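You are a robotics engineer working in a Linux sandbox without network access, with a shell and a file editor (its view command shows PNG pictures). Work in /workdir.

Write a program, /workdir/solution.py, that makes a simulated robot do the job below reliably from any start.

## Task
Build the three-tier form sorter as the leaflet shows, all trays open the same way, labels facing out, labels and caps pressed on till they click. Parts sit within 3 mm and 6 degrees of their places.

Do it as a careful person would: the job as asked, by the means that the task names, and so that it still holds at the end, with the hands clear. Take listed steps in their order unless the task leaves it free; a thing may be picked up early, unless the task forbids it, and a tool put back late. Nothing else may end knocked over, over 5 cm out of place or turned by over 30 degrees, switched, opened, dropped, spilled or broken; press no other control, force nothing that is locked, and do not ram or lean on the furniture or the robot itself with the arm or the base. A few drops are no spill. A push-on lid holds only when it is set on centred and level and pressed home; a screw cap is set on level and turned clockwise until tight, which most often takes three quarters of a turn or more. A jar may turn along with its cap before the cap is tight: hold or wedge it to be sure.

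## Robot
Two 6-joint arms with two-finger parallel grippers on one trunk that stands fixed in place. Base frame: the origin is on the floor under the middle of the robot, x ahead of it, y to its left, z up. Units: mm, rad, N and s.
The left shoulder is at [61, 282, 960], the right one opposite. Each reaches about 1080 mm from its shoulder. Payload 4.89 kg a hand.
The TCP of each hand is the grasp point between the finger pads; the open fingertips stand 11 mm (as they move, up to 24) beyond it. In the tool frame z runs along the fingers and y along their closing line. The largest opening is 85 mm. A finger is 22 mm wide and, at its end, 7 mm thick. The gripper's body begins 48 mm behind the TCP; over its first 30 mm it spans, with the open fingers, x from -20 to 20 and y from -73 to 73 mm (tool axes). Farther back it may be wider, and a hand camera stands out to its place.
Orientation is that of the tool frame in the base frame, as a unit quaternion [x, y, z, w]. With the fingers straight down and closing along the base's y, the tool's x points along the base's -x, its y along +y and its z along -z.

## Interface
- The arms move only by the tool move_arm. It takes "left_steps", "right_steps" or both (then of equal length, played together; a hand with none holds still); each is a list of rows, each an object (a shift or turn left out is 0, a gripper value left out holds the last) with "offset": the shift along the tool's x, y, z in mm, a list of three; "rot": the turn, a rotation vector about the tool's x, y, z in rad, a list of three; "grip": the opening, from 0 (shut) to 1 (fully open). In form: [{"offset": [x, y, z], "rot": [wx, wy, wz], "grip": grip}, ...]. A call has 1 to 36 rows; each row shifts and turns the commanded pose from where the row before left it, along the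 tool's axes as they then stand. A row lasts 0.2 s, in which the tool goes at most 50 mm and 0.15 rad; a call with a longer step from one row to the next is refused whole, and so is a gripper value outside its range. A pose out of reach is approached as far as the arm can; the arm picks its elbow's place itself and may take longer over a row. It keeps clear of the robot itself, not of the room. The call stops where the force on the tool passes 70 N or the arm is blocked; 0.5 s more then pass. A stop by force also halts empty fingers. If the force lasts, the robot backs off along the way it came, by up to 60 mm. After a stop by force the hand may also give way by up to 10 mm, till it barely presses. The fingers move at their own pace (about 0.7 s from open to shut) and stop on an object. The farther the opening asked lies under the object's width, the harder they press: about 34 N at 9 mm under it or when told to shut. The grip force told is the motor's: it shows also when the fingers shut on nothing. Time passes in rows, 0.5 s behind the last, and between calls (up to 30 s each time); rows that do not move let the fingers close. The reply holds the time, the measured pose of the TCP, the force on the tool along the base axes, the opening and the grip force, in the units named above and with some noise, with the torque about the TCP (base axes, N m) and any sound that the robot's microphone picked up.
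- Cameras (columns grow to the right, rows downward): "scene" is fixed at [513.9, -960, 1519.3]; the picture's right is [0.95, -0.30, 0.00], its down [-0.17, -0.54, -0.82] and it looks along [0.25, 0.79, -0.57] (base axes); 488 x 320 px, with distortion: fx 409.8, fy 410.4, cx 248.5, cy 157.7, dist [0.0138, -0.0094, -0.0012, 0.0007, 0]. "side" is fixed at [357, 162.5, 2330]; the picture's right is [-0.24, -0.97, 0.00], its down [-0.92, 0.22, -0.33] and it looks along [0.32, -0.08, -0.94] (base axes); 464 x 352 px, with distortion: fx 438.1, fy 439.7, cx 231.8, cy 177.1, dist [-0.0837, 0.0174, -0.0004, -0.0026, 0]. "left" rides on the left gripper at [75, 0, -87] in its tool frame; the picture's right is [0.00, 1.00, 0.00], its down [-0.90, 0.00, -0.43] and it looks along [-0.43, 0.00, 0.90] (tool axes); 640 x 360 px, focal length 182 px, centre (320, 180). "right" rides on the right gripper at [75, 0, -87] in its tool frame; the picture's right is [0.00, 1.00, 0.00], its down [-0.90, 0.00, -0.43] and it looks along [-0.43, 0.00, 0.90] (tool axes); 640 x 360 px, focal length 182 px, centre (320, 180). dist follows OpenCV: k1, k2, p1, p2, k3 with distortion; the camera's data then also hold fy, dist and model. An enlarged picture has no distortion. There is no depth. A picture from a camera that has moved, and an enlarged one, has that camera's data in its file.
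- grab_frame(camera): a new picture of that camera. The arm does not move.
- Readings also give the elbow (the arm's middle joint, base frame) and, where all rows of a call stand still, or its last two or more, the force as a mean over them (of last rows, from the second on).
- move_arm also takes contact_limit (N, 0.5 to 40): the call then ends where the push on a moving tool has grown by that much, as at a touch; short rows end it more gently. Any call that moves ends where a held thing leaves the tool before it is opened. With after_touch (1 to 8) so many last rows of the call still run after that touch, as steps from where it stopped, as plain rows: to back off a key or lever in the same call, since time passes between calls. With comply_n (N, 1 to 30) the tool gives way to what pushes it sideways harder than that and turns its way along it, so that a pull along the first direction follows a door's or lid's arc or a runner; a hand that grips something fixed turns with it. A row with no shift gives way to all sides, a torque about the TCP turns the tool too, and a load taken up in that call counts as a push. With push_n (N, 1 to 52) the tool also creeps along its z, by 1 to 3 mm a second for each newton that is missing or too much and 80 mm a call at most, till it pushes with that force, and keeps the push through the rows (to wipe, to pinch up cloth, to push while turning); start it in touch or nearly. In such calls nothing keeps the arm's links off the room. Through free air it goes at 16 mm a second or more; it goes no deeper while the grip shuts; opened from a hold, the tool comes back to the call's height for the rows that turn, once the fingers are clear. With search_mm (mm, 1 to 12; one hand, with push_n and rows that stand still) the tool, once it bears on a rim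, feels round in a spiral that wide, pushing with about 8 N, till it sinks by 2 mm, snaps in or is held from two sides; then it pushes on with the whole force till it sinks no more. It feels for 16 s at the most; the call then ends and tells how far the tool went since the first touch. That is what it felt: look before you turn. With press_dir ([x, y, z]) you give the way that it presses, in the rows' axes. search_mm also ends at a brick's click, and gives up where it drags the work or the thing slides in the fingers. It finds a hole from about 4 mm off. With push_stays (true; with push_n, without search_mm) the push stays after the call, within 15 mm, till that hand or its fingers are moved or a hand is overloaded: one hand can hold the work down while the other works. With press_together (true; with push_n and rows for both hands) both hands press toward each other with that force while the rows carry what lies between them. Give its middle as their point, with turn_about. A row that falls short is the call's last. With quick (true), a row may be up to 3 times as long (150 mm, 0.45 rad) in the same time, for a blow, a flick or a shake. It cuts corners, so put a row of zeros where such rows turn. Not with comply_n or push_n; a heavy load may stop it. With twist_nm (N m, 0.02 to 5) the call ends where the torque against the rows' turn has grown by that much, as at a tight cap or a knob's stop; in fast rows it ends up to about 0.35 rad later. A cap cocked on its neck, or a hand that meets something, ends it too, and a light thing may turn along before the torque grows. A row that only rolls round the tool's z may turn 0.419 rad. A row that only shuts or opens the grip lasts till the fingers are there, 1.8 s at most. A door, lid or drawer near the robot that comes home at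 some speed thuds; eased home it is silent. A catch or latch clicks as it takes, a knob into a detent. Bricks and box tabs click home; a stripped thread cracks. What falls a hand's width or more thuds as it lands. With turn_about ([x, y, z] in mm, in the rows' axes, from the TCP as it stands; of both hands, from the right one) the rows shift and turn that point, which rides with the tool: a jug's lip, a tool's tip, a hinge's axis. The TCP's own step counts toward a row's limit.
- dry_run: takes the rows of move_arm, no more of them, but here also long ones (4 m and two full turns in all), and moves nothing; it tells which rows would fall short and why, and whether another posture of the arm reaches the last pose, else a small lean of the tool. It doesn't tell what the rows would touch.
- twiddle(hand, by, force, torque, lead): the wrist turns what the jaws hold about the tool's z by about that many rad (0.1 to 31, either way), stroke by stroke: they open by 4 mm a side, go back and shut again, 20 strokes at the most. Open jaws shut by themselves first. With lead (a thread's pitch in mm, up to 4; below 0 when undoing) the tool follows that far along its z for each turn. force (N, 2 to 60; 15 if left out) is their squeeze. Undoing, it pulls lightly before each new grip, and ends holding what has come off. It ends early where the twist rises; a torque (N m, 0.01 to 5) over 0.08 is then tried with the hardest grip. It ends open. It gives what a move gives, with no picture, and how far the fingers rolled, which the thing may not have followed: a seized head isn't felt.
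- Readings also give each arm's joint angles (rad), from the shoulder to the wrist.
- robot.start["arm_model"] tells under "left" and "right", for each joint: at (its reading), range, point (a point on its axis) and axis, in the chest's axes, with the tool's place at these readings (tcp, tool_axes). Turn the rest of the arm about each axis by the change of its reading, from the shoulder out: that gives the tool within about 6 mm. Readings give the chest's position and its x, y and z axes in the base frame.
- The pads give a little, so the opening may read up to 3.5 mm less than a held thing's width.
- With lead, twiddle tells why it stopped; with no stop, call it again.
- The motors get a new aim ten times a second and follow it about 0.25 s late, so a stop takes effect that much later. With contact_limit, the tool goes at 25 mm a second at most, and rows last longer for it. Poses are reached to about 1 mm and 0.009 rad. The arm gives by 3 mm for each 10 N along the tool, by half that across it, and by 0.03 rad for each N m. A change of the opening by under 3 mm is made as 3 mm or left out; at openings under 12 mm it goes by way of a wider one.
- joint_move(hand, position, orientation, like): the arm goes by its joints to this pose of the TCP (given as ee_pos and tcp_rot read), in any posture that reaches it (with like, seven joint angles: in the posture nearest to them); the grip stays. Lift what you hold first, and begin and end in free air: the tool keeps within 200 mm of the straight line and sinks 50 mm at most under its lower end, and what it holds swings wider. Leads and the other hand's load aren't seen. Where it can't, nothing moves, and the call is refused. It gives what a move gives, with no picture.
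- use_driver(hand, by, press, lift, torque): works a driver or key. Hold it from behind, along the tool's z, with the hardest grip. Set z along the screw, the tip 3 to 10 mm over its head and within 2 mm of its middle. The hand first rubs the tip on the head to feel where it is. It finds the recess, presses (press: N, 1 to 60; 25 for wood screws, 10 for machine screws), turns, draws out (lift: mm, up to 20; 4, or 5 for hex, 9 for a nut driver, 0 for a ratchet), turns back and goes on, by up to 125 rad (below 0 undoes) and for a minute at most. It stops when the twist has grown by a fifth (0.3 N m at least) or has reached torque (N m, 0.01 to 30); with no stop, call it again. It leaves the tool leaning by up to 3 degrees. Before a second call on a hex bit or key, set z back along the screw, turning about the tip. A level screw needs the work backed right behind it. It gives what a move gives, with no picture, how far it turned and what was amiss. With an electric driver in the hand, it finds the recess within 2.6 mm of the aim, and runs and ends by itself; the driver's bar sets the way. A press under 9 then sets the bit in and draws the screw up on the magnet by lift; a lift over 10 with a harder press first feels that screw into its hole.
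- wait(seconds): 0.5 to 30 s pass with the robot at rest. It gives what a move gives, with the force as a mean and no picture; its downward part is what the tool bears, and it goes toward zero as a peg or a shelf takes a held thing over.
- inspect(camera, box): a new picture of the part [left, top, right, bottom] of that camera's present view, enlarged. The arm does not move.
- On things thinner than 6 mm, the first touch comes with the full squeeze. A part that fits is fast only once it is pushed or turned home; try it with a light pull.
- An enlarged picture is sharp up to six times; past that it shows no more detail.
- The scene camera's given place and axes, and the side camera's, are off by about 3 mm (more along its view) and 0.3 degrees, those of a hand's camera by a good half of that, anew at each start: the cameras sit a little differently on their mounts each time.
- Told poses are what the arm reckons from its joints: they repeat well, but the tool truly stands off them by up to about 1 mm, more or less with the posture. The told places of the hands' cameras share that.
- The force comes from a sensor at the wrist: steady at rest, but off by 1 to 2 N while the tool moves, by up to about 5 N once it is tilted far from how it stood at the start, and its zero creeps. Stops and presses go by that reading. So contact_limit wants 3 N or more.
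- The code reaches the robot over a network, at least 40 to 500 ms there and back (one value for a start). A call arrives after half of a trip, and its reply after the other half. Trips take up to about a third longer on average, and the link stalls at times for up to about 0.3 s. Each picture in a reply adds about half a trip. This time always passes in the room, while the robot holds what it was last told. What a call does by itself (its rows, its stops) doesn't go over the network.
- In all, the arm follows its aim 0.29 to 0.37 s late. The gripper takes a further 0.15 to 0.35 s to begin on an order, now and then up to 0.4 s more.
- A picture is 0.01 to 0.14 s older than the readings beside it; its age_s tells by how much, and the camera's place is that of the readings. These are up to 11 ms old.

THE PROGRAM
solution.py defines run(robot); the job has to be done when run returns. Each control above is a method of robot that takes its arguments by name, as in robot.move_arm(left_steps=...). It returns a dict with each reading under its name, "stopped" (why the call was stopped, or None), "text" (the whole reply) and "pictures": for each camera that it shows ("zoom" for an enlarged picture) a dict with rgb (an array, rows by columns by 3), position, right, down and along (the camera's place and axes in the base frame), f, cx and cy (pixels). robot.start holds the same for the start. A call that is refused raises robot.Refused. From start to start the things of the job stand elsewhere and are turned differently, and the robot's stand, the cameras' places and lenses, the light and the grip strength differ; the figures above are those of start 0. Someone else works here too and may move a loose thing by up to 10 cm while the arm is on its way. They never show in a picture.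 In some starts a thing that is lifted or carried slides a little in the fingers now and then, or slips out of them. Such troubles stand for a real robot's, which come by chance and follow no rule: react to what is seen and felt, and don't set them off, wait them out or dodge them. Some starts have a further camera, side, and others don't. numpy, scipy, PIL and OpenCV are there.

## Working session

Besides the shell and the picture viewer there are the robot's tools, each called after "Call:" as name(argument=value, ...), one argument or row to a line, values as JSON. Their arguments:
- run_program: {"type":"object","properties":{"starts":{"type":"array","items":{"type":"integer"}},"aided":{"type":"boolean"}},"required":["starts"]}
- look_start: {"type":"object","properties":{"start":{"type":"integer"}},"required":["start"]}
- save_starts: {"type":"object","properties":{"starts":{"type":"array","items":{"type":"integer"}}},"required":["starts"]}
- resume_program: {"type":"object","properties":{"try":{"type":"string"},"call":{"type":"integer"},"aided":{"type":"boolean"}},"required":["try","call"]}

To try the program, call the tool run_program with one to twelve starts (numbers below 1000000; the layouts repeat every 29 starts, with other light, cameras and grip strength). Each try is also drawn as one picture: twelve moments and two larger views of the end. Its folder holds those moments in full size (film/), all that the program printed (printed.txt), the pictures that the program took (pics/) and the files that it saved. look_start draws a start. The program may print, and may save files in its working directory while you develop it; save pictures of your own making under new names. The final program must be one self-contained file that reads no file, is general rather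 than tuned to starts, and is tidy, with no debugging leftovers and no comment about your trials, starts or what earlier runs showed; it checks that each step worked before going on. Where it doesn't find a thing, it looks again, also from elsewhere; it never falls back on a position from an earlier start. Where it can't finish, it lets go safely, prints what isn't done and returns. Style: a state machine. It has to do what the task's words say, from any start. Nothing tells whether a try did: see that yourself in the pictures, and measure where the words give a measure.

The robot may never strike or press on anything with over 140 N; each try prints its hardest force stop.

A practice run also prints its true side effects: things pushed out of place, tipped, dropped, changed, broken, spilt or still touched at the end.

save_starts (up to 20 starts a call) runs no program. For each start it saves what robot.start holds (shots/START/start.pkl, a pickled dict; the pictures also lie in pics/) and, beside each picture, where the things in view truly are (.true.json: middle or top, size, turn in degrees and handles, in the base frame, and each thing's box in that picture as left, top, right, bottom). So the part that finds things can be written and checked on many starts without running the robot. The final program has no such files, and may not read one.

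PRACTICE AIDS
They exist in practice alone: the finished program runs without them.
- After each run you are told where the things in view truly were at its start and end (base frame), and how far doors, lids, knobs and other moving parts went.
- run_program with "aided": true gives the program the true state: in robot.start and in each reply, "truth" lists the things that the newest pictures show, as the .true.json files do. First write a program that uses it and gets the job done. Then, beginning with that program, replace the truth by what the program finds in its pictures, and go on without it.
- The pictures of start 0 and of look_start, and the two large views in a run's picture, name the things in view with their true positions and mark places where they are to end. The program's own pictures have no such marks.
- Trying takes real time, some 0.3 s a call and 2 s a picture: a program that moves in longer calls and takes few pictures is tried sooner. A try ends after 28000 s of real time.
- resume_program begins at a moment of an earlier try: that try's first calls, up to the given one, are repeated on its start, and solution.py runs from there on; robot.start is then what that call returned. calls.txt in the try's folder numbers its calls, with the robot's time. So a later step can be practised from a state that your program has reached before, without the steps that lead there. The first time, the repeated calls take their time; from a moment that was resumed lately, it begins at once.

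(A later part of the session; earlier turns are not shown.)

```bash
cd /workdir && cat dev/g_arm.py dev/h_bench.py
```

```text
# ---------------------------------------------------------------- the arms

ROW_SHIFT, ROW_TURN = 45.0, 0.14


def paced(leg, tail):
    """Poses along a leg, one for each row, so that the tool starts and stops gently."""
    gaps = [gap_between(a, b) for a, b in zip(leg, leg[1:])]
    lengths = np.cumsum([0] + [max(d / ROW_SHIFT, a / ROW_TURN, 1e-9) for d, a in gaps])
    for count in itertools.count(1):
        k = np.arange(count)
        steps = np.minimum(0.97, 0.35 * np.minimum(k + 1, count - k))
        if steps.sum() >= lengths[-1]:
            break
    marks = np.cumsum(steps) * lengths[-1] / steps.sum()
    if tail and lengths[-1] - np.append(0, marks)[-2] > 0.13:
        marks = np.insert(marks, -1, marks[-1] - 0.06)
    places = np.interp(marks, lengths, np.arange(len(leg)))
    return [blend(leg[i], leg[i + 1], place - i)
            for place, i in zip(places, np.minimum(places.astype(int), len(leg) - 2))]


class Arm:
    """One arm with its gripper and camera, and what it holds."""

    def __init__(self, robot, hand):
        self.robot, self.hand = robot, hand
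        self.kinematics = Kinematics(robot.start, hand)
        self.load = self.hold = self.grasp = self.plumb = None
        self.clicked = False
        self.gains = np.ones(3)
        self._read(robot.start)
        self.mount = inverse(self.pose) @ told_camera(robot.start["pictures"][hand])
        self.trim = np.eye(4)

    def _read(self, reply):
        self.pose = frame(reply[self.hand + "_ee_pos"],
                          Rotation.from_quat(reply[self.hand + "_tcp_rot"]).as_matrix())
        self.opening = reply[self.hand + "_gripper_width"]
        self.force = np.array(reply[self.hand + "_wrist_force"], float)
        heard = str(reply.get("heard", ""))
        self.clicked |= "snap" in heard or "click" in heard
        if self.load is not None:
            self.load.pose = self.pose @ inverse(self.hold)

    def _run(self, rows, **options):
        """Plays the rows; tells why they stopped, if they did."""
        for first in range(0, len(rows), 36):
            reply = self.robot.move_arm(**{self.hand + "_steps": rows[first:first + 36]}, **options)
            self._read(reply)
            if reply["stopped"]:
                return reply["stopped"]
        return None

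    def _rows(self, legs, tail):
        poses = [self.pose] + [pose for leg in legs for pose in paced(leg, tail and leg is legs[-1])]
        steps = [inverse(a) @ b for a, b in zip(poses, poses[1:])]
        return [{"offset": step[:3, 3].tolist(), "rot": rotvec(step[:3, :3]).tolist()} for step in steps]

    def travel(self, legs, opening=None):
        """Follows a route through free air, setting the fingers on its last leg."""
        rows = self._rows(legs, True)
        if opening is not None:
            rows[-min(len(rows), 6)]["grip"] = opening / 85
        stopped, goal = self._run(rows), legs[-1][-1]
        if not stopped and gap_between(self.pose, goal)[0] > 2:
            stopped = self._run(self._rows([[self.pose, goal]], True))
        distance, angle = gap_between(self.pose, goal)
        if stopped or distance > 6 or angle > 0.06:
            raise Setback(f"the {self.hand} arm fell short: {stopped}")

    def go(self, pose):
        self.travel([[self.pose, pose]])

    def feel(self, pose, limit):
        """Goes slowly to the pose; tells whether something was touched on the way."""
        stopped = self._run(self._rows([[self.pose, pose]], False), contact_limit=limit)
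        if stopped and "left the tool" in stopped:
            raise Setback(f"the {self.hand} arm fell short: {stopped}")
        return bool(stopped)

    def grip(self, opening):
        self._run([{"grip": min(opening / 85, 1.0)}])

    def take(self, part, hold):
        """Notes the load, the tool's pose in its frame, and which way was down as it was gripped."""
        self.load, self.hold, self.grasp, self.plumb = part, hold, hold, self.downward()

    def downward(self):
        """The way down between the finger pads, in the tool frame."""
        return unit(-self.pose[2, :3] * (1, 0, 1))

    def rise(self, by):
        """Goes straight up, as far as the arm reaches."""
        poses = np.array([shifted(self.pose, Z * height) for height in np.linspace(by, 1, 8)])
        self.go(poses[np.argmax(self.kinematics.solve(poses)[1] > 0.02)])

    def push(self, force, rows, slide=(0, 0, 0), **options):
        """Pushes straight down with this force for so many rows, sliding so far meanwhile."""
        row = {"offset": (np.array(slide) @ self.pose[:3, :3] / rows).tolist()}
        return self._run([row] * rows, push_n=force, press_dir=(-self.pose[2, :3]).tolist(), **options)

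    def camera(self, poses):
        return poses @ self.mount @ self.trim

    def glimpse(self, poses, points):
        """Where points lie in the camera's whole picture, for tool poses (n, 4, 4)."""
        picture, camera = self.robot.start["pictures"][self.hand], self.camera(poses)
        v = (np.reshape(points, (-1, 3)) - camera[..., None, :3, 3]) @ camera[..., :3, :3]
        return (picture["cx"], picture["cy"]) + picture["f"] * v[..., :2] / np.maximum(v[..., 2:], 1.0)

    def picture(self, point=None, radius=0.0):
        """The whole picture, or the enlarged part of it that shows a ball round the point."""
        if point is None:
            picture = self.robot.grab_frame(camera=self.hand)["pictures"][self.hand]
        else:
            size = np.array(self.robot.start["pictures"][self.hand]["rgb"].shape[1::-1], float)
            axes = self.camera(self.pose)[:3, :3].T
            uv = self.glimpse(self.pose, point + radius * np.vstack([axes, -axes]))
            half = size * np.clip((np.ptp(uv, axis=0) / size).max(), 1 / 6, 1) / 2
            middle = np.clip((uv.min(0) + uv.max(0)) / 2, half, size - half)
            box = np.append(middle - half, middle + half).tolist()
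            picture = self.robot.inspect(camera=self.hand, box=box)["pictures"]["zoom"]
        self.pose = told_camera(picture) @ inverse(self.mount)
        return dict(picture, rgb=np.asarray(picture["rgb"])[..., :3] * self.gains)

    def calibrate(self):
        """Finds how the camera truly sits and its colour cast, by how it sees the open fingers."""
        views = [View(self.picture(apply(self.pose, (0, y, 5)), 14), self.mount) for y in (-45, 45)]
        found = fit(finger_lines(self.opening), np.eye(4), views, [4.5] * 3 + [0.004] * 3,
                    about=self.mount[:3, 3])
        if found.share < 0.7:
            raise Setback(f"the {self.hand} camera does not show its fingers")
        self.trim = inverse(self.mount) @ inverse(found.pose) @ self.mount
        plate = np.array([(11, y, z) for y in (44.5, 46, 47.5) for z in range(-8, 5)], float)
        grey = np.exp(np.median([view.read(view.tone, view.project(apply(found.pose, plate * (1, side, 1))))
                                 for view, side in zip(views, (-1, 1))], (0, 1))) - 14
        self.gains = self.gains * np.clip(grey.mean() / grey, 0.75, 1.33)
        note("gains", self.hand, (100 * self.gains).round(), found.share)

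    def hand_balls(self):
        """Balls in the tool frame that fill the hand and its load."""
        balls = hand_balls(round(min(self.opening, 85)))
        if self.load is None:
            return balls
        points = self.load.shape.points
        points = apply(inverse(self.hold), points[::1 + len(points) // 70])
        return np.vstack([balls, np.column_stack([points, np.zeros(len(points))])])

    def posture(self, poses):
        """Joint angles for tool poses, and the room left; there is none where the camera meets the forearm."""
        q, room = self.kinematics.solve(poses)
        _, at = self.kinematics.links(q)
        camera = placed(poses, np.array([CAMERA_BALL[:3]]))[:, 0] - at["end"]
        along = unit(at["elbow"] - at["end"])
        off = camera - along * np.maximum((camera * along).sum(1, keepdims=True), 0)
        return q, np.minimum(room, (np.linalg.norm(off, axis=1) - CAMERA_BALL[3] - 52) / 100)

    def link_balls(self, q):
        """Middles (n, m, 3) and radii of balls that fill the arm for joint angles (n, 6)."""
        _, at = self.kinematics.links(q)
        lateral, n, e, z = self.kinematics.lateral, at["n"], at["e"], at["z"]
        outward = n * self.kinematics.side
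        rods = [(self.kinematics.base + lateral[1] * n, at["elbow"] + lateral[1] * n, 65, 6),
                (at["elbow"] + 10 * outward, at["elbow"] + lateral[1] * n, 70, 3),
                (at["elbow"] + lateral[3] * n, at["end"] + lateral[3] * n, 55, 9),
                (at["end"] + 8 * outward, at["bend"], 55, 4),
                (at["bend"] - 20 * e, at["centre"], 55, 3),
                (at["centre"] - 20 * z, at["centre"] + 150 * z, 53, 4)]
        middles = [a + share * (b - a) for a, b, _, count in rods for share in np.linspace(0, 1, count)]
        return np.stack(middles, 1), np.repeat([rod[2] for rod in rods], [rod[3] for rod in rods])


# ------------------------------------------------- what is known of the bench

TABLE_HEIGHT = 740.0
COLOURS = ("blue", "green", "red")
Step = collections.namedtuple("Step", "name choices support seat")


@functools.lru_cache(maxsize=None)
def lump(radius):
    """Stands in for a thing that has only been sighted."""
    return Shape(rods=[(0, 0, -10, max(12, radius / 2.6), radius, radius)], pitch=100)


class Bench:
    """The table, what stands fast on it, the parts of the kit, and the steps of the leaflet."""

    def __init__(self):
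        kinds = make_kinds()
        self.trays = [Part(f"{colour} tray", kinds["top tray" if colour == "red" else "tray"], colour)
                      for colour in COLOURS]
        self.labels = [Part(f"{colour} label", kinds["label"], colour) for colour in COLOURS]
        self.risers = [Part("riser", kinds["riser"], "pale") for _ in range(8)]
        self.caps = [Part("cap", kinds["cap"], "black") for _ in range(4)]
        self.divider = Part("divider", kinds["divider"], "pale")
        self.parts = [*self.trays, *self.labels, *self.risers, *self.caps, self.divider]
        self.table = None
        self.ground, self.backdrop = [], []
        self.steps = list(self._leaflet())

    def _leaflet(self):
        """The steps in their order. A seat is given in the frame of the base tray."""
        corners = [f"{'rear' if x > 0 else 'front'} {'left' if y > 0 else 'right'}" for x, y in HOLES]
        for tier, (tray, label) in enumerate(zip(self.trays, self.labels)):
            floor = tier * TIER
            if tier > 0:
                yield Step(tray.name, [tray], self.trays[tier - 1], frame(Z * floor))
            if tier == 2:
                yield Step("divider", [self.divider], tray, frame((GUIDE_X, 0, floor + 23)))
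            yield Step(label.name, [label], tray, frame((-115.5, 0, floor + 26)))
            name, choices, height = ("cap", self.caps, 7) if tier == 2 else ("riser", self.risers, 20)
            for corner, (x, y) in zip(corners, HOLES):
                yield Step(f"{corner} {name} on the {tray.name}", choices, tray,
                           frame((x, y, floor + TRAY_HEIGHT + height)))

    def things(self, *without):
        return [part for part in self.parts if part.pose is not None and part not in without]

    def solids(self, *without):
        """The bodies whose shapes and places are known well."""
        return self.ground + [(part.shape, part.pose) for part in self.things(*without) if part.sure]

    def obstacles(self, *without):
        """All that a hand has to keep clear of."""
        lumps = [(lump(round(part.shape.size)), part.pose) for part in self.things(*without) if not part.sure]
        return self.solids(*without) + self.backdrop + lumps

    def surface(self, eye, ray):
        """Where a ray first meets a known surface, or None."""
        points = eye + np.arange(40, 1200, 1.5)[:, None] * ray
        solid = clearance(points[:, None], 0.0, self.solids(), 1.0) < 0
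        return points[solid.argmax()] if solid.any() else None

    def by_colour(self, part, points):
        """Whether the part would stand out by its colour at each of these points."""
        tray = self.trays[self.labels.index(part)] if part in self.labels else None
        if tray is None or tray.pose is None:
            return np.full(len(points), part.colour != "pale")
        return (np.abs(apply(inverse(tray.pose), points) - 18 * Z) > (130, 96, 34)).any(1)

    def goal(self, step):
        return self.trays[0].pose @ step.seat

    def top_tray(self):
        return [tray for tray in self.trays if tray.seat is not None][-1]

    def move_tower(self, pose):
        """Takes a new pose of the topmost built-in tray for all that is built together."""
        base = flat_frame(*pose[:2, 3], TABLE_HEIGHT, yaw_of(pose))
        for part in self.parts:
            if part.seat is not None:
                part.pose = base @ part.seat

    def levels(self, points, *without):
        """The height of the topmost known surface at each of the points' places."""
        heights = np.arange(TABLE_HEIGHT + 230.5, TABLE_HEIGHT - 2, -1.0)
        column = points[:, None] * (1, 1, 0) + heights[:, None] * Z
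        solid = clearance(column.reshape(-1, 1, 3), 0.0, self.solids(*without), 1.0) < 0
        solid = solid.reshape(len(points), -1)
        return np.where(solid.any(1), heights[solid.argmax(1)] + 0.5, 0.0)

    def settled(self, part, pose):
        """The pose with a round part's y axis level, and laid flat where it nearly lies flat."""
        R = pose[:3, :3]
        if part.shape.round and abs(R[2, 2]) < 0.995:
            R = axes_from(R[:, 2], np.cross(Z, R[:, 2]))
        up = np.abs(R[2]).argmax()
        flat = frame(pose[:3, 3], swing(R[:, up] * np.sign(R[2, up]), Z) @ R)
        points = apply(flat, part.shape.points)
        drop = points[:, 2].min() - self.levels(pose[None, :3, 3], part)[0]
        if part.shape.size * math.acos(min(abs(R[2, up]), 1)) < 2.8 and abs(drop) < 2:
            return shifted(flat, -drop * Z)
        return frame(pose[:3, 3], R)

    def clearings(self, part):
        """Level places with room round them, where a small part can be laid down."""
        spots = level_grid(self.table, np.arange(48, 340, 24), np.arange(-1100, -99, 25), 0).reshape(-1, 3)
        ring = np.array([turn(Z * angle)[:, 0] for angle in np.arange(8) * np.pi / 4])
        spots[:, 2] = self.levels(spots, part)
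        above = spots[:, None] + np.vstack([Z, Z + 22 * ring]) * (1, 1, 26)
        room = clearance(above, 0.0, self.obstacles(part))
        spots = spots[(room > 24) & (spots[:, 2] < TABLE_HEIGHT + 20)]
        round_about = self.levels((spots[:, None] + 38 * ring).reshape(-1, 3), part).reshape(-1, 8)
        spots = spots[(round_about == spots[:, 2:]).all(1)]
        for tray in self.things(part):
            if tray in self.trays and (tray.colour == part.colour or tray.seat is not None):
                spots = spots[(np.abs(apply(inverse(tray.pose), spots)[:, :2]) > (117, 83)).any(1)]
        return spots
```

```bash
cd /workdir && cat dev/i_plan.py
```

```text
# ---------------------------------------------------------------- planning

Move = collections.namedtuple("Move", "arm pick hold width spare risk place final")
SPARE = 7
HEADROOM = 58.0
SLIDE = 18.0
REGRIP = 3.0
TOOL_AXES = np.array([turn(turn(Z * heading)[:, 0] * tilt) @ turn(Z * roll) @ DOWN
                      for tilt, count in ((0, 1), (0.3, 6), (0.6, 10), (0.9, 12))
                      for heading in np.arange(count) * 2 * np.pi / count
                      for roll in np.arange(12) * np.pi / 6])


def raised(poses, by):
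    """Tool poses drawn back upward within the plane of their finger pads."""
    closing = poses[..., :3, 1]
    poses = poses.copy()
    poses[..., :3, 3] += by * unit(Z - closing * closing[..., 2:])
    return poses


class Planner:
    """Chooses holds, routes and places to look from."""

    def __init__(self, bench, arms):
        self.bench, self.arms = bench, arms
        self.misses = []

    def other(self, arm):
        return self.arms[1 - self.arms.index(arm)]

    def reach_costs(self, arm, tools, bodies):
        """How awkward each tool pose is for the arm; infinite where it can't stand or rise."""
        q, room = arm.posture(tools)
        room = np.minimum(room, arm.posture(frame(Z * HEADROOM) @ tools)[1])
        costs = np.where(room > 0.04, 2 * np.exp(-np.maximum(room, 0) / 0.12), np.inf)
        able = np.isfinite(costs)
        if able.any():
            body = hand_balls(30)[hand_balls(30)[:, 3] > 14]
            above = np.hstack([placed(tools[able], body[:, :3]) + share * HEADROOM * Z for share in (0.5, 1)])
            gap = np.minimum(clearance(*arm.link_balls(q[able]), bodies, 30.0),
                             3 * clearance(above, np.tile(body[:, 3], 2) + 2, bodies, 10.0))
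            across = np.maximum(-arm.kinematics.side * tools[able, 1, 3], 0) / 250
            costs[able] += np.where(gap > 0, 0.5 - gap / 60 + across, np.inf)
        return costs

    def hand_costs(self, tools, widths, bodies, spare, margin):
        """How cramped, steep and hard to watch each hold is, whichever arm takes it."""
        gaps = np.full(len(tools), -9.0)
        for width in np.unique(widths):
            balls = grip_balls(int(width), spare)
            near = np.flatnonzero((widths == width) & (tools[:, 2, 2] < -0.2))
            lowest = (tools[near, 2, :3] @ balls[:, :3].T - balls[:, 3]).min(1) + tools[near, 2, 3]
            near = near[lowest > TABLE_HEIGHT + margin]
            if len(near):
                gaps[near] = clearance(placed(tools[near], balls[:, :3]), balls[:, 3], bodies, 10.0)
        tilt = np.arccos(np.clip(-tools[:, 2, 2], -1, 1))
        sight = np.arccos(np.clip(-tools[:, 2, :3] @ unit((-75, 0, 100)), -1, 1))
        costs = 2.5 * np.exp(-np.maximum(gaps, 0) / 2.5) + 0.8 * tilt ** 2 + (sight - 0.55) ** 2
        return np.where(gaps > margin, costs, np.inf)

    def hold_costs(self, kind, pose, holds, widths, bodies, spare=SPARE, margin=1.2):
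        """The cost (arm, hold) of holding a part that lies so, and the tool's pose for each."""
        tools = ((pose @ kind.turns)[:, None] @ holds).reshape(-1, 4, 4)
        hand = self.hand_costs(tools, np.tile(np.rint(widths), len(kind.turns)), bodies, spare, margin)
        costs, able = np.full((len(self.arms), len(tools)), np.inf), np.isfinite(hand)
        if able.any():
            for row, arm in zip(costs, self.arms):
                row[able] = hand[able] + self.reach_costs(arm, tools[able], bodies)
        costs = costs.reshape(len(self.arms), len(kind.turns), len(holds))
        return costs.min(1), pose @ kind.turns[costs.argmin(1)] @ holds

    def first_costs(self, part, pose, spare):
        """The cost (arm, hold) of each way to pick a part up, and the tool's pose for each."""
        kind = part.kind
        costs, picks = self.hold_costs(kind, pose, kind.holds, kind.widths, self.bench.obstacles(part), spare)
        for miss in self.misses:
            costs += 3 * (np.abs(picks - miss) < frame((6, 6, 6), 0.15) + 0.01).all((2, 3))
        return costs + kind.costs, picks

    def stages(self, part, rests):
        """Poses in which the part may be laid down to be taken anew."""
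        spots, found = self.bench.clearings(part), []
        for y in (300, 60, -250) if len(spots) else ():
            spot = spots[np.hypot(spots[:, 0] - 620, 0.5 * (spots[:, 1] - y)).argmin()]
            found += [flat_frame(*spot, yaw) @ rest for rest in rests
                      for yaw in yaw_of(self.bench.table) + np.arange(12) * np.pi / 6]
        return found

    def plan(self, part, goal, fall=0.0):
        """The first move of the cheapest way to bring a part to its goal, or None.

        Where the direct way is poor, the part may be laid down and taken anew, several times over.
        It may then be let go so far above the surface as the fall says.
        """
        kind, bodies = part.kind, self.bench.obstacles(part)
        first, picks = self.first_costs(part, part.pose, SPARE)
        last = to_go = self.hold_costs(kind, goal, kind.holds, kind.widths, bodies)[0]
        rests = [shifted(rest, fall * Z) for rest in kind.rests]
        stages = self.stages(part, rests) if (first + last).min() > 7 and part.shape.size < 100 else []
        if stages:
            costs = np.array([self.hold_costs(kind, stage, kind.holds, kind.widths, bodies)[0]
                              for stage in stages])
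            for _ in range(3):
                onward = (costs + kind.costs + to_go).min((1, 2)) + REGRIP
                by_way = costs + onward[:, None, None]
                to_go = np.minimum(last, by_way.min(0))
        a, h = np.unravel_index((first + to_go).argmin(), first.shape)
        note("plan", part.name, first[a, h], to_go[a, h], (first + last).min(), kind.costs[h])
        if not np.isfinite(first[a, h] + to_go[a, h]):
            return None
        final = last[a, h] <= to_go[a, h]
        return Move(self.arms[a], picks[a, h], inverse(part.pose) @ picks[a, h], kind.widths[h], SPARE,
                    first[a, h], goal if final else stages[by_way[:, a, h].argmin()], final)

    def fishing(self, part):
        """A rough move that only takes a part out into the open, or None.

        The fingers shut on it as it lies, so it may turn between them.
        """
        kind, middle, moves = part.kind, part.pose[:3, 3], []
        if part in self.bench.caps:
            options = [(frame(middle + Z), 17, 0.0)]
        else:
            options = [(frame(middle, turn(Z * skew) @ part.pose[:3, :3]), SPARE + round(35 * abs(skew)),
                        6 * abs(skew)) for skew in (0, -0.25, 0.25, -0.5, 0.5)]
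        for pose, spare, penalty in options:
            costs, picks = self.first_costs(part, pose, spare)
            a, h = np.unravel_index((costs + kind.costs).argmin(), costs.shape)
            if np.isfinite(costs[a, h]):
                moves.append(Move(self.arms[a], picks[a, h], inverse(pose) @ picks[a, h], kind.widths[h],
                                  spare, costs[a, h] + penalty, None, False))
        note("fishing", part.name, *[move.risk for move in moves])
        return min(moves, key=lambda move: move.risk, default=None)

    def meeting(self, giver, goal):
        """How the other hand may take the giver's load over in the air: the giver's pose and a Move."""
        part, taker = giver.load, self.other(giver)
        kind, bodies = part.kind, self.bench.obstacles(part)
        last = self.hold_costs(kind, goal, kind.holds, kind.widths, bodies)[0][self.arms.index(taker)]
        theirs, mine = hand_balls(round(giver.opening) + 10), hand_balls(30)
        best = (np.inf,)
        for h, flip in itertools.product(np.flatnonzero(np.isfinite(last)), kind.turns):
            hold = flip @ kind.holds[h]
            apart = np.linalg.norm(apply(hold, mine[:, :3])[:, None] - apply(giver.hold, theirs[:, :3]), axis=2)
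            spread = angle_between(hold[:3, 2], giver.hold[:3, 2])
            if (apart - mine[:, 3:] - theirs[:, 3]).min() < 10 or spread < 1.1:
                continue
            R = axes_from(-Z, giver.kinematics.side * Y) @ axes_from(
                hold[:3, 2] + giver.hold[:3, 2], hold[:3, 2] - giver.hold[:3, 2]).T
            for back in (60, 140):
                pose = frame(self.bench.trays[0].pose[:3, 3] + (-back, 0, 270), R)
                cost = last[h] + kind.costs[h] + sum(self.reach_costs(arm, (pose @ grasp)[None], bodies)[0]
                                                     for arm, grasp in ((giver, giver.hold), (taker, hold)))
                if cost < best[0]:
                    best = cost, pose @ giver.hold, Move(taker, pose @ hold, hold, kind.widths[h], 26, cost, goal, True)
        if not np.isfinite(best[0]):
            raise Setback(f"no way is found to hand the {part.name} over")
        return best[1:]

    def dragging(self, part):
        """How shut fingertips may bear on a cornered part and draw it out: arm, pose and way; or None."""
        bodies, middle = self.bench.obstacles(part), apply(part.pose, part.shape.middle)
        ways = np.array([turn(Z * angle)[:, 0] for angle in np.arange(16) * np.pi / 8])
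        walls = [body for body in bodies if body[1] is not self.bench.table]
        room = sum(clearance((middle + step * ways + height * Z)[:, None], 0.0, walls, 12 + height)
                   for step in (8, 16, 30) for height in (0, 20, 100))
        way = ways[room.argmax()]
        for lead in (0, 4, 8):
            column = middle + np.arange(40, -1, -0.5)[:, None] * Z
            top = column[np.argmax(part.shape.distance(apply(inverse(part.pose), column)) < 0)]
            found = self.pressing(top + lead * way, bodies)
            if found is not None:
                return (*found, way)
        return None

    def placing(self, arm, places):
        """The best of these places for the arm's load, turned as suits the hold; or None."""
        part, k = arm.load, self.arms.index(arm)
        bodies, best = self.bench.obstacles(part), (np.inf, None)
        for place in places:
            costs, tools = self.hold_costs(part.kind, place, arm.hold[None], [arm.opening], bodies, margin=-0.5)
            if costs[k, 0] < best[0]:
                best = costs[k, 0], tools[k, 0] @ inverse(arm.hold)
        return best[1]

    def laying(self, arm):
        """A pose in the open for the arm's load, leaning as it does now; or None."""
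        part, balls = arm.load, arm.hand_balls()
        lowest = (apply(arm.pose, balls[:, :3])[:, 2] - balls[:, 3]).min()
        return self.placing(arm, self.stages(part, [frame(Z * (part.pose[2, 3] - lowest + 1), part.pose[:3, :3])]))

    def spare(self, tool, width, bodies, most):
        """How much wider than a part the fingers can stand at this pose."""
        spares = [spare for spare in (36, 24, 16, 11, SPARE) if spare <= most]
        gaps = [clearance(placed(tool[None], balls[:, :3]), balls[:, 3], bodies, 3.0)[0]
                for balls in (grip_balls(round(width), spare) for spare in spares)]
        return next(spare for spare, gap in zip(spares, gaps) if gap >= gaps[-1] - 0.1)

    def gaps(self, arm, tools, balls):
        """The least gap of the arm, its hand and its load to all else, for each tool pose.

        A load wants more room below it, since it may slide down in the fingers.
        """
        q, room = arm.posture(tools)
        bodies, other = self.bench.obstacles(arm.load), self.other(arm)
        hand = placed(tools, balls[:, :3])
        links, radii = arm.link_balls(q)
        gaps = np.minimum(clearance(hand, balls[:, 3], bodies, 30.0), clearance(links, radii, bodies, 30.0) + 10)
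        load = hand[:, balls[:, 3] == 0]
        if load.size:
            gaps = np.minimum(gaps, np.maximum(clearance(load - SLIDE * Z, 0.0, bodies, 30.0), 0) + 5)
        theirs, their_radii = other.link_balls(other.kinematics.solve(other.pose)[0])
        coarse = hand_balls(round(other.opening))[::4]
        theirs = np.vstack([theirs[0], apply(other.pose, coarse[:, :3])])
        their_radii = np.append(their_radii, coarse[:, 3] + 15)
        mine, radii = np.hstack([links, hand[:, ::3]]), np.append(radii, balls[::3, 3] + 10)
        apart = np.linalg.norm(mine[:, :, None] - theirs, axis=3) - radii[:, None] - their_radii
        least = min(arm.posture(arm.pose[None])[1][0] - 0.02, 0.0)
        return np.where(room > least, np.minimum(gaps, apart.min((1, 2))), -100.0)

    def legs(self, arm, A, B):
        """The straight way from one pose to another, if the arm can follow it, else the joints' way."""
        distance, angle = gap_between(A, B)
        shares = np.linspace(0, 1, 2 + int(max(distance / 15, angle / 0.06)))
        straight = np.array([blend(A, B, share) for share in shares])
        q, room = arm.kinematics.solve(straight)
        if room.min() >= min(room[0], room[-1], 0.1) - 0.02 and np.abs(np.diff(q, axis=0)).max() < 0.2:
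            return straight
        shares = np.linspace(0, 1, 2 + int(np.abs(q[-1] - q[0]).sum() / 0.05))
        curved = arm.kinematics.links(q[0] + shares[:, None] * (q[-1] - q[0]))[0]
        curved[0], curved[-1] = A, B
        return curved

    def route(self, arm, goal, opening=None):
        """Legs from where the arm stands to the goal that keep clear of all that is known."""
        start, balls = arm.pose, arm.hand_balls()
        if opening is not None:
            balls = np.vstack([balls, hand_balls(round(opening))])
        ends = np.maximum(self.gaps(arm, np.array([start, goal]), balls), (-25, 0))
        best, margin = None, -3.0
        for ways in self._ways(arm, start, goal):
            if len(ways) > 2 and arm.kinematics.solve(ways[1:-1])[1].min() < 0.02:
                continue
            legs = [self.legs(arm, a, b) for a, b in zip(ways, ways[1:])]
            tools = np.concatenate(legs)
            away = [np.linalg.norm(tools[:, :3, 3] - end[:3, 3], axis=1) for end in (start, goal)]
            needed = np.minimum(18, np.minimum(ends[0] + 0.15 * away[0], ends[1] + 0.15 * away[1]) - 1)
            gaps = self.gaps(arm, tools[1:], balls)
            worst = (np.where(gaps > 10, np.maximum(gaps - needed[1:], -2), gaps - needed[1:])).min()
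            if worst >= 0:
                return legs
            if worst > margin:
                best, margin = legs, worst
        if best is None:
            raise Setback(f"the {arm.hand} arm finds no free way")
        return best

    def _ways(self, arm, start, goal):
        """Corners for routes, the likeliest first."""
        def over(pose, level, back):
            inward = unit((arm.kinematics.base - pose[:3, 3]) * (1, 1, 0))
            return shifted(pose, max(level - pose[2, 3], 0) * Z + back * inward)

        yield [start, goal]
        low = min(start[2, 3], goal[2, 3])
        for back in (0, 45, 110):
            for level in low + np.array([45, 90, 140, 200, 260, 330]):
                lifted = [over(pose, level, back * (level > pose[2, 3])) for pose in (start, goal)]
                yield [start] + [up for up, end in zip(lifted, (start, goal)) if up[2, 3] > end[2, 3]] + [goal]
        for level in (0, 80, 160):
            for y in (200, 330, 60):
                middle = frame((520, arm.kinematics.side * y, TABLE_HEIGHT + 330), blend(start, goal, 0.5)[:3, :3])
                yield [start, over(start, start[2, 3] + level + 1, 0.3 * level), middle,
                       over(goal, goal[2, 3] + level + 1, 0.3 * level), goal]

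    def vantage(self, arm, point, distance, merit, bodies):
        """A tool pose whose camera shows the point, from a direction that has merit; or None."""
        ways = np.array([turn(Z * heading) @ (math.sin(slant), 0, math.cos(slant))
                         for slant, count in ((0, 1), (0.3, 8), (0.6, 16), (0.85, 16))
                         for heading in np.arange(count) * 2 * np.pi / count])
        worth = np.array([merit(way) if in_sight(point[None], point + 400 * way, bodies)[0] else -np.inf
                          for way in ways])
        camera = arm.camera(np.eye(4))
        sight = -(ways @ TOOL_AXES) @ camera[:3, :3]
        across, down = (sight[..., k] / np.maximum(sight[..., 2], 1e-3) for k in (0, 1))
        axes, way = np.nonzero((np.abs(across) < 0.8) & (down > -0.65) & (down < -0.08) & np.isfinite(worth))
        tools = np.tile(np.eye(4), (len(way), 1, 1))
        tools[:, :3, :3] = TOOL_AXES[axes]
        tools[:, :3, 3] = point + distance * ways[way] - TOOL_AXES[axes] @ camera[:3, 3]
        q, room = arm.kinematics.solve(tools)
        effort = np.abs(q - arm.kinematics.solve(arm.pose)[0]).max(1, initial=0)
        order = np.argsort(0.25 * effort + 0.15 * np.abs(across[axes, way]) - worth[way])
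        order = order[room[order] > 0.1]
        for first in range(0, min(len(order), 600), 60):
            batch = tools[order[first:first + 60]]
            free = self.gaps(arm, batch, arm.hand_balls()) > 20
            if free.any():
                return batch[free.argmax()]
        return None

    def pressing(self, point, bodies):
        """The arm and the pose with which shut fingertips best bear on a point from above, or None."""
        R = np.array([turn(Z * heading) @ turn(X * tilt) @ DOWN for heading in np.arange(24) * np.pi / 12
                      for tilt in (0, -0.2, 0.2, -0.35, 0.35, -0.5, 0.5, -0.65, 0.65, -0.8, 0.8)])
        tips = np.column_stack([np.zeros(len(R)), -6 * np.sign(R[:, 2, 1].round(3)), np.full(len(R), finger_tip(0))])
        tools, balls = np.tile(np.eye(4), (len(R), 1, 1)), hand_balls(0)
        tools[:, :3, :3], tools[:, :3, 3] = R, point - np.einsum("nij,nj->ni", R, tips)
        gaps = clearance(placed(tools, balls[:, :3]), balls[:, 3], bodies, 12.0)
        cramp = np.where(gaps > 1.5, 2 - gaps / 6, np.inf) + 3 * (1 - R[:, 2, 2] ** 2)
        costs = np.array([cramp + self.reach_costs(arm, tools, bodies) + np.linalg.norm(arm.pose[:3, 3] - point) / 800
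                          + 0.1 * np.abs(arm.kinematics.solve(tools)[0] - arm.kinematics.solve(arm.pose)[0]).max(1)
                          for arm in self.arms])
        a, k = np.unravel_index(costs.argmin(), costs.shape)
        return (self.arms[a], tools[k]) if np.isfinite(costs[a, k]) else None
```

```bash
cd /workdir && cat dev/j_eyes.py
```

```text
# ----------------------------------------------------------------- looking

OVERVIEWS = [((620, 230, 1050), 0.35), ((540, 190, 1130), 0.5), ((680, 260, 1100), 0.25)]
PARKING = (420, 300, 1070)
PATCHES = {"label": (9, 330, 2600), "cap": (11, 130, 1000), "tray": (20, 6000, 200000)}
SEARCH_SPOTS = [(0, 0, 0), (-190, 0, 0), (190, 0, 0)] + [
    (x, side * y, 0) for x in (-105, 105) for y in (170, 360, 520) for side in (-1, 1)]


class Eyes:
    """Takes the hands' cameras to where they are needed and keeps the bench up to date."""

    def __init__(self, bench, arms, planner):
        self.bench, self.arms, self.planner = bench, arms, planner
        self.duds = []

    def view(self, arm, point=None, radius=0.0):
        picture = arm.picture(point, radius)
        hands = [(hand_shape(round(min(each.opening + 0.8, 85))), each.pose) for each in self.arms]
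        return View(picture, told_camera(picture) @ arm.trim, hands)

    def bring(self, arm, pose, opening=None):
        """Takes an arm to a pose by a free way."""
        if opening is not None and abs(opening - arm.opening) < 3:
            opening = None
        arm.travel(self.planner.route(arm, pose, opening), opening)

    def park(self, arm):
        """Takes an empty hand out of the way."""
        place = np.array(PARKING) * (1, arm.kinematics.side, 1)
        if np.linalg.norm(arm.pose[:3, 3] - place) > 20:
            roll = arm.kinematics.solve(arm.pose)[0][0, 5]
            upright = turn(Z * np.clip(roll, -1.5, 1.5) * -arm.kinematics.side) @ DOWN
            self.bring(arm, frame(place, upright))

    def look_from(self, point, distance, merit, *without):
        """Brings the handier camera to bear on a point; gives the arm, or None."""
        bodies = self.bench.solids(*without) + self.bench.backdrop
        for arm in sorted(self.arms, key=lambda each: -each.kinematics.side * point[1]):
            if arm.load is None:
                if self.planner.other(arm).load is None:
                    self.park(self.planner.other(arm))
                pose = self.planner.vantage(arm, point, distance, merit, bodies)
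                if pose is not None:
                    self.bring(arm, pose)
                    return arm
        return None

    def overview(self, attempt):
        """Takes both hands high over the table's front."""
        place, pitch = OVERVIEWS[attempt % len(OVERVIEWS)]
        for arm in sorted(self.arms, key=lambda each: each.kinematics.side * each.pose[1, 3]):
            self.bring(arm, frame(np.array(place) * (1, arm.kinematics.side, 1), turn(-Y * pitch) @ DOWN), 85)

    def locate_tray(self, tray, level, arms, views):
        """The pose of a level tray, or None; enlarged pictures tell which way it opens."""
        pose = find_tray(tray, views, level)
        if pose is None:
            return None
        close = [self.view(arm, pose[:3, 3], 135) for arm in arms]
        keep("tray", part=tray.name, views=close, bodies=[], pose=pose)
        spread, bodies = (2, 2, 0.3, 0, 0, 0.01), self.bench.solids(tray)
        pose = tray_facing(fit(tray.shape, pose, close, spread, bodies).pose, close, bodies)
        return None if pose is None else fit(tray.shape, pose, close, spread, bodies).pose

    def review(self, attempt):
        """Makes sure where the tower stands and, with both hands free, the trays on the racks."""
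        bench, top = self.bench, self.bench.top_tray()
        if all(arm.load is None for arm in self.arms):
            self.overview(attempt)
            arms = self.arms
            packed = [tray for tray in bench.trays if tray.sure and not tray.stray and tray.seat is None]
        else:
            arms = [self.look_from(top.pose[:3, 3] + TRAY_HEIGHT * Z, 330, lambda way: 3 * way[2])]
            arms, packed = [arm for arm in arms if arm is not None], []
        views = [self.view(arm) for arm in arms]
        for tray in [top, *packed]:
            pose = self.refit(tray, views, (3, 3, 0.5, 0, 0, 0.02), 0.55)
            if pose is None:
                pose = self.locate_tray(tray, tray.pose[2, 3], arms, views)
            if tray is not top:
                tray.pose, tray.sure = pose, pose is not None
            elif pose is not None:
                bench.move_tower(pose @ flat_frame(0, 0, 0, np.pi * (pose[:3, 0] @ top.pose[:3, 0] < 0)))

    def survey(self, attempt):
        """Finds the table, the trays, the racks with what they hold, and the loose parts."""
        bench = self.bench
        self.overview(attempt)
        for arm in self.arms:
            arm.calibrate()
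        views = [self.view(arm) for arm in self.arms]
        bench.table = find_table(views, TABLE_HEIGHT)
        bench.ground = [(Shape([[(0, 750), (-1200, 0), (-40, 0)]], pitch=5000), bench.table)]
        bench.backdrop = find_backdrop(views, bench.table, 385)
        for part in bench.parts:
            part.lose()
        for tray, level in zip(bench.trays, TABLE_HEIGHT + np.array([0, BOARD_TOP, BOARD_TOP])):
            tray.pose, tray.sure = self.locate_tray(tray, level, self.arms, views), True
            if tray.pose is None:
                raise Setback(f"the {tray.name} is not seen")
            tray.homes["rack"] = tray.pose
        for side in (-1, 1):
            views += self.survey_rack(side, attempt)
        self.sight(views)
        keep('survey', part='', views=views, bodies=bench.solids(), pose=None)

    def survey_rack(self, side, attempt):
        bench, views = self.bench, []
        along, across = bench.table[:3, 0], bench.table[:3, 1]
        base = bench.trays[0].pose[:3, 3]
        middle = base + side * 410 * across + 30 * Z
        for lean in (-0.45, 0.3):
            wanted = unit(Z + lean * along - side * 0.2 * (1 + attempt) * across)
            arm = self.look_from(middle, 280, lambda way: 6 * way @ wanted)
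            if arm is not None:
                views += [self.view(arm, middle + step * along, 95) for step in (-80, 80)]
        views += [self.view(arm)] if arm is not None else []
        guess = find_rack(views, bench.table, base, side)
        if guess is None:
            raise Setback("a rack is not seen")
        rack = fit(rack_shape(side), guess, views, (4, 4, 0.3, 0, 0, 0.02), bench.solids()).pose
        bench.ground.append((rack_shape(side), rack))
        stock = [(bench.risers, frame((x, 0, RAIL_TOP + 20)), 2) for x in RAIL_RISERS]
        stock += [(bench.caps, frame((x, 0, RAIL_TOP + 7)), 2) for x in RAIL_CAPS]
        stock += [([bench.divider], flat_frame(0, -HOLDER_Y, BOARD_TOP + 20, np.pi / 2), 15)] * (side < 0)
        for parts, slot, play in stock:
            part = next((each for each in parts if each.pose is None), None)
            if part is not None:
                found = fit(part.shape, rack @ slot, views, (play, 2, 0.5, 0, 0, 0), bench.solids(), rack[:3, :3])
                note("stock", part.name, found.pose, found.share, found.count, self.painted(part, found.pose, views))
                if found.share > 0.45 and self.painted(part, found.pose, views) > 0.6:
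                    part.pose, part.sure, part.homes["rack"] = found.pose, True, found.pose
        return views

    def painted(self, part, pose, views):
        """The share of a part's visible bulk that shows its colour."""
        if part.colour == "pale":
            return 1.0
        points = apply(pose, part.shape.points * (0.8, 0.8, 0) + 4 * Z if part in self.bench.trays
                       else 0.75 * part.shape.points)
        shown = [view.shows(part.colour, points[view.sees(points, self.bench.solids(part))]) for view in views]
        return float(np.concatenate(shown).mean()) if sum(map(len, shown)) > 5 else 0.0

    def sightings(self, part, views):
        """Places where the views show a patch like the part that no known thing accounts for."""
        bench = self.bench
        known = [apply(other.pose, other.shape.points) for other in bench.things()
                 if other.sure and (other.colour == part.colour or other is bench.divider)]
        known.append(apply(bench.backdrop[1][1], LEAFLET * (1, 0.98, 0.95) + 14 * Z))
        points = []
        for view in views:
            for uv in view.blobs(part.colour, TABLE_HEIGHT + 12, *PATCHES[part.name.split()[-1]], known):
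                ray = view.rays(uv)
                point = bench.surface(view.eye, ray)
                if point is not None and point[2] > TABLE_HEIGHT - 2:
                    point = point + ray * 9 / min(ray[2], -0.3)
                    if self.worth_a_look(part, point):
                        points.append(point)
        places, points = [], np.reshape(points, (-1, 3))
        while len(points):
            near = np.linalg.norm(points[:, None] - points, axis=2) < 1.1 * part.shape.size
            group = near[near.sum(1).argmax()]
            places.append((int(group.sum()), points[group].mean(0)))
            points = points[~group]
        return places

    def worth_a_look(self, part, point):
        """Whether a point is open from above, and neither a like part's place nor tried before."""
        bench = self.bench
        taken = [other.pose[:3, 3] for other in bench.things(part) if other.name == part.name]
        return (clearance(point[None, None], 0.0, bench.backdrop, 1.0)[0] > -12
                and all(np.linalg.norm(point - other) > 14 for other in self.duds + taken)
                and (part in bench.trays or bench.levels(point[None], part)[0] < point[2] + 35))

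    def sight(self, views):
        """Gives rough places to those labels and caps that have none."""
        bench = self.bench
        for parts in [[label] for label in bench.labels] + [bench.caps]:
            missing = [part for part in parts if part.pose is None]
            for count, point in self.sightings(missing[0], views) if missing else ():
                note("sighting", parts[0].name, count, point)
                if missing and count >= 2 and self.worth_a_look(missing[0], point):
                    missing.pop(0).pose = frame(point)

    def leads(self, part, spot, views, least):
        """Points round a spot at which the views may show the part, the likeliest first."""
        bench, points = self.bench, []
        if part.colour != "pale":
            points += [point for _, point in self.sightings(part, views)]
        spots = open_spots(bench.solids(), spot, 135, round(3 * grain(part.shape.size)))
        spots = spots[~bench.by_colour(part, spots) & (clearance(spots[:, None], 0.0, bench.backdrop) > 20)]
        if len(spots) and len(views) > 1:
            found = spot_by_edges(part, spots, views, bench.solids())
            note("by edges", *[x for merit, pose in found[:3] for x in (merit, pose[:3, 3])])
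            points += [pose[:3, 3] for merit, pose in found[:3] if merit > least]
        return points

    def search(self, part, attempt):
        """Looks for a part, first where it was last seen and then ever farther from there."""
        bench, tower = self.bench, self.bench.trays[0].pose
        start = apply(bench.table, (250, -250, 0)) if part.last_seen is None else part.last_seen
        spots = [start] + sorted(apply(tower, SEARCH_SPOTS), key=lambda spot: np.linalg.norm(spot - start))
        self.duds = []
        for spot in np.array(spots):
            spot[2] = max(bench.levels(spot[None])[0], TABLE_HEIGHT) + 8
            outward = unit((spot - tower[:3, 3] - X) * (1, 1, 0))
            views = []
            for side in (-1, 1):
                wanted = unit(Z + 0.45 * turn(Z * side * (1.0 + 0.4 * (attempt % 3))) @ outward)
                arm = self.look_from(spot, 280, lambda way: 6 * way @ wanted)
                if arm is not None:
                    views.append(self.view(arm, spot, 110 + part.shape.size))
            keep("search", part=part.name, views=views, bodies=bench.solids(), pose=None, spot=spot)
            if self.at_home(part, views):
                return
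            for point in self.leads(part, spot, views, 1.7 - 0.3 * attempt):
                if self.worth_a_look(part, point):
                    part.pose = frame(point)
                    self.examine(part)
                    if part.sure:
                        return

    def at_home(self, part, views):
        """Whether the views show the part in a hole or a slot that takes it; its pose is then set."""
        for home in part.homes.values():
            spread = (6, 6, 2, 0, 0, 0) if part.shape.round else (3, 14, 2, 0, 0.02, 0.02)
            found = fit(part.shape, home, views, spread, self.bench.solids(part), home[:3, :3])
            note("at home", part.name, found.pose[:3, 3] - home[:3, 3], found.share, found.count)
            if found.share > 0.56 and found.count > 120 and self.painted(part, found.pose, views) > 0.6:
                part.pose, part.sure, part.doubtful = found.pose, True, False
                return True
        return False

    def examine(self, part):
        """Looks at a sighted part from several sides, till it is clear how it lies or that it isn't there."""
        bench, views, guess = self.bench, [], None
        point, size = part.pose[:3, 3].copy(), max(part.shape.size, 32)

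        def merit(way):
            apart = min([angle_between(way, view.eye - point) for view in views] + [0.9])
            sideways = 0.0 if guess is None else abs(way @ guess.pose[:3, 2])
            return 2 * apart + sideways - 2 * abs(angle_between(way, Z) - 0.62)

        for _ in range(5):
            arm = self.look_from(point, 128 + 1.8 * size, merit, part)
            if arm is None:
                break
            views.append(self.view(arm, point, size + 30))
            if len(views) >= 3:
                if self.at_home(part, views):
                    return
                guess = self.recognise(part, views)
                if guess is None or not part.doubtful:
                    break
                point = part.pose[:3, 3]
        keep("examine", part=part.name, point=point, views=views, bodies=bench.solids(part), pose=part.pose)
        if guess is None:
            self.duds.append(point)
            part.lose()
        self.sight(views)
        for other in bench.things(part):
            if not other.sure and np.linalg.norm(other.pose[:3, 3] - point) < 50:
                self.recognise(other, views)
                other.sure = other.sure and not other.doubtful

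    def recognise(self, part, views):
        """Takes the pose that the views show for a sighted part; gives the Guess, or None."""
        bench, point, size = self.bench, part.pose[:3, 3], part.shape.size
        bodies = bench.solids(part)
        spots = open_spots(bodies, point, size + 25, round(3 * grain(size)))
        by_colour = bench.by_colour(part, point[None])[0]
        guess = identify(part, point, spots, views, bodies, by_colour) if len(spots) else None
        if guess is None or guess.merit < 1.5:
            note("unrecognised", part.name, point, guess and guess.merit)
            part.sure = False
            return None
        pose, part.doubtful = bench.settled(part, guess.pose), guess.margin < 0.12
        if part in bench.labels + bench.trays:
            facing = tray_facing(pose, views, bodies) if part in bench.trays else label_facing(part, pose, views, bodies)
            pose, part.doubtful = (pose, True) if facing is None else (facing, False)
        elif part in bench.caps:
            part.doubtful |= np.abs(pose[2, :3]).max() < 0.9999 and not part.laid_out
        part.pose, part.sure = pose, True
        note("recognised", part.name, part.pose, guess.merit, guess.margin, guess.flat, part.doubtful)
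        return guess

    def refit(self, part, views, spread, least=0.35):
        """Fits a part where it is thought to be; gives the pose, or None if it isn't there."""
        found = fit(part.shape, part.pose, views, spread, self.bench.solids(part))
        painted = self.painted(part, found.pose, views)
        note("refit", part.name, found.pose[:3, 3] - part.pose[:3, 3], rotvec(found.pose[:3, :3] @ part.pose[:3, :3].T), found.share, found.count, painted)
        keep("refit", part=part.name, views=views, prior=part.pose, pose=found.pose, bodies=self.bench.solids(part))
        return found.pose if found.share > least and found.count > 12 and painted > 0.4 else None

    def close_view(self, arm, part, margin=15):
        """What a hand sees of a part that it holds or stands over."""
        return self.view(arm, None if part.shape.size > 50 else part.pose[:3, 3], part.shape.size + margin)

    def line_up(self, arm, support, from_aside):
        """Looks at the arm's load near its seat, and gives the pose of the tray that takes it.

        A load that has moved in the fingers is also looked at from aside.
        """
        part, spread = arm.load, (4, 4, 1, 0.004, 0.004, 0.02)
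        whole = self.view(arm)
        if part in self.bench.trays:
            corners = sorted(apply(support.pose, [(x, y, TRAY_HEIGHT) for x, y in HOLES]),
                             key=lambda corner: -np.linalg.norm(corner - part.pose[:3, 3]))
            views, close = [whole] + [self.view(arm, corner, 60) for corner in corners[:2]], [whole]
        else:
            close = [self.view(arm, part.pose[:3, 3] - Z * (0.4 * part.kind.entry + 5), part.shape.size + 16)]
            views = [whole, *close]
        found = self.refit(support, views, spread, 0.45)
        if found is None:
            raise Setback(f"the {support.name} is not where it was")
        if from_aside or self.in_hand(arm, close):
            aside = self.side_views(arm)
            seen = self.refit(support, aside, spread, 0.45)
            for view in aside if seen is not None else ():
                view.move(found @ inverse(seen) @ view.camera)
                close.append(view)
            self.in_hand(arm, close)
        return found

    def side_views(self, arm):
        """What the other hand sees of this arm's load and of what lies under it."""
        part, along = arm.load, self.bench.table[:3, 0]
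        across = -arm.kinematics.side * self.bench.table[:3, 1]
        tray = part in self.bench.trays
        point = part.pose[:3, 3] + (90 * across - 15 * Z) * tray
        wanted = unit(across + 0.8 * Z - 0.3 * along)
        helper = self.look_from(point, 240, lambda way: 5 * way @ wanted, part)
        if helper is None:
            return []
        if tray:
            return [self.view(helper, point - 30 * across + step * along, 85) for step in (-55, 55)]
        return [self.view(helper), self.view(helper, point, part.shape.size + 25)]

    def in_hand(self, arm, views):
        """Brings the hold on the arm's load up to date; tells whether it has moved in the fingers."""
        part, bodies, R = arm.load, self.bench.solids(arm.load), arm.pose[:3, :3]
        pose, pads = arm.pose @ inverse(arm.grasp), apply(arm.pose, (0, 0, finger_tip(arm.opening) - 8))
        play, droop = (1.0, 0.03) if part in self.bench.trays else (0.3, 0.01)

        def fitted(down, slide, aside, along, angle):
            return fit(part.shape, shifted(pose, slide * R @ down), views,
                       (aside, play, along, droop, angle, 0.01), bodies, R @ axes_from(down, Y), pads)

        close = found = fitted(arm.plumb, 0, 1.2, 0.6, 0.01 if part in self.bench.labels else 0.04)
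        least = close.share + (0.14 if len(views) == 1 else 0.05)
        ways = [arm.plumb] + [arm.downward()] * (angle_between(arm.plumb, arm.downward()) > 0.3)
        for down, slide in itertools.product(ways, np.arange(0, min(part.shape.size, 36), 6)):
            wide = fitted(down, slide, 2.5, 4.5, 0.2)
            sunk = (apply(wide.pose @ inverse(pose), pads) - pads) @ R @ down
            worth = wide.share - max(0.002 * sunk, -0.04 * sunk)
            if worth > least:
                found, least = wide, worth
        D = inverse(arm.pose) @ found.pose @ arm.grasp
        note("in hand", part.name, found.pose[:3, 3] - pose[:3, 3], rotvec(D[:3, :3]), close.share, found.share, found.count)
        keep("hand", part=part.name, views=views, prior=pose, pose=found.pose, bodies=[], tool=arm.pose, opening=arm.opening, plumb=arm.plumb)
        if found.share < 0.36:
            raise Setback(f"the {part.name} is not seen in the hand")
        part.pose, arm.hold = found.pose, inverse(found.pose) @ arm.pose
        return found is not close
```

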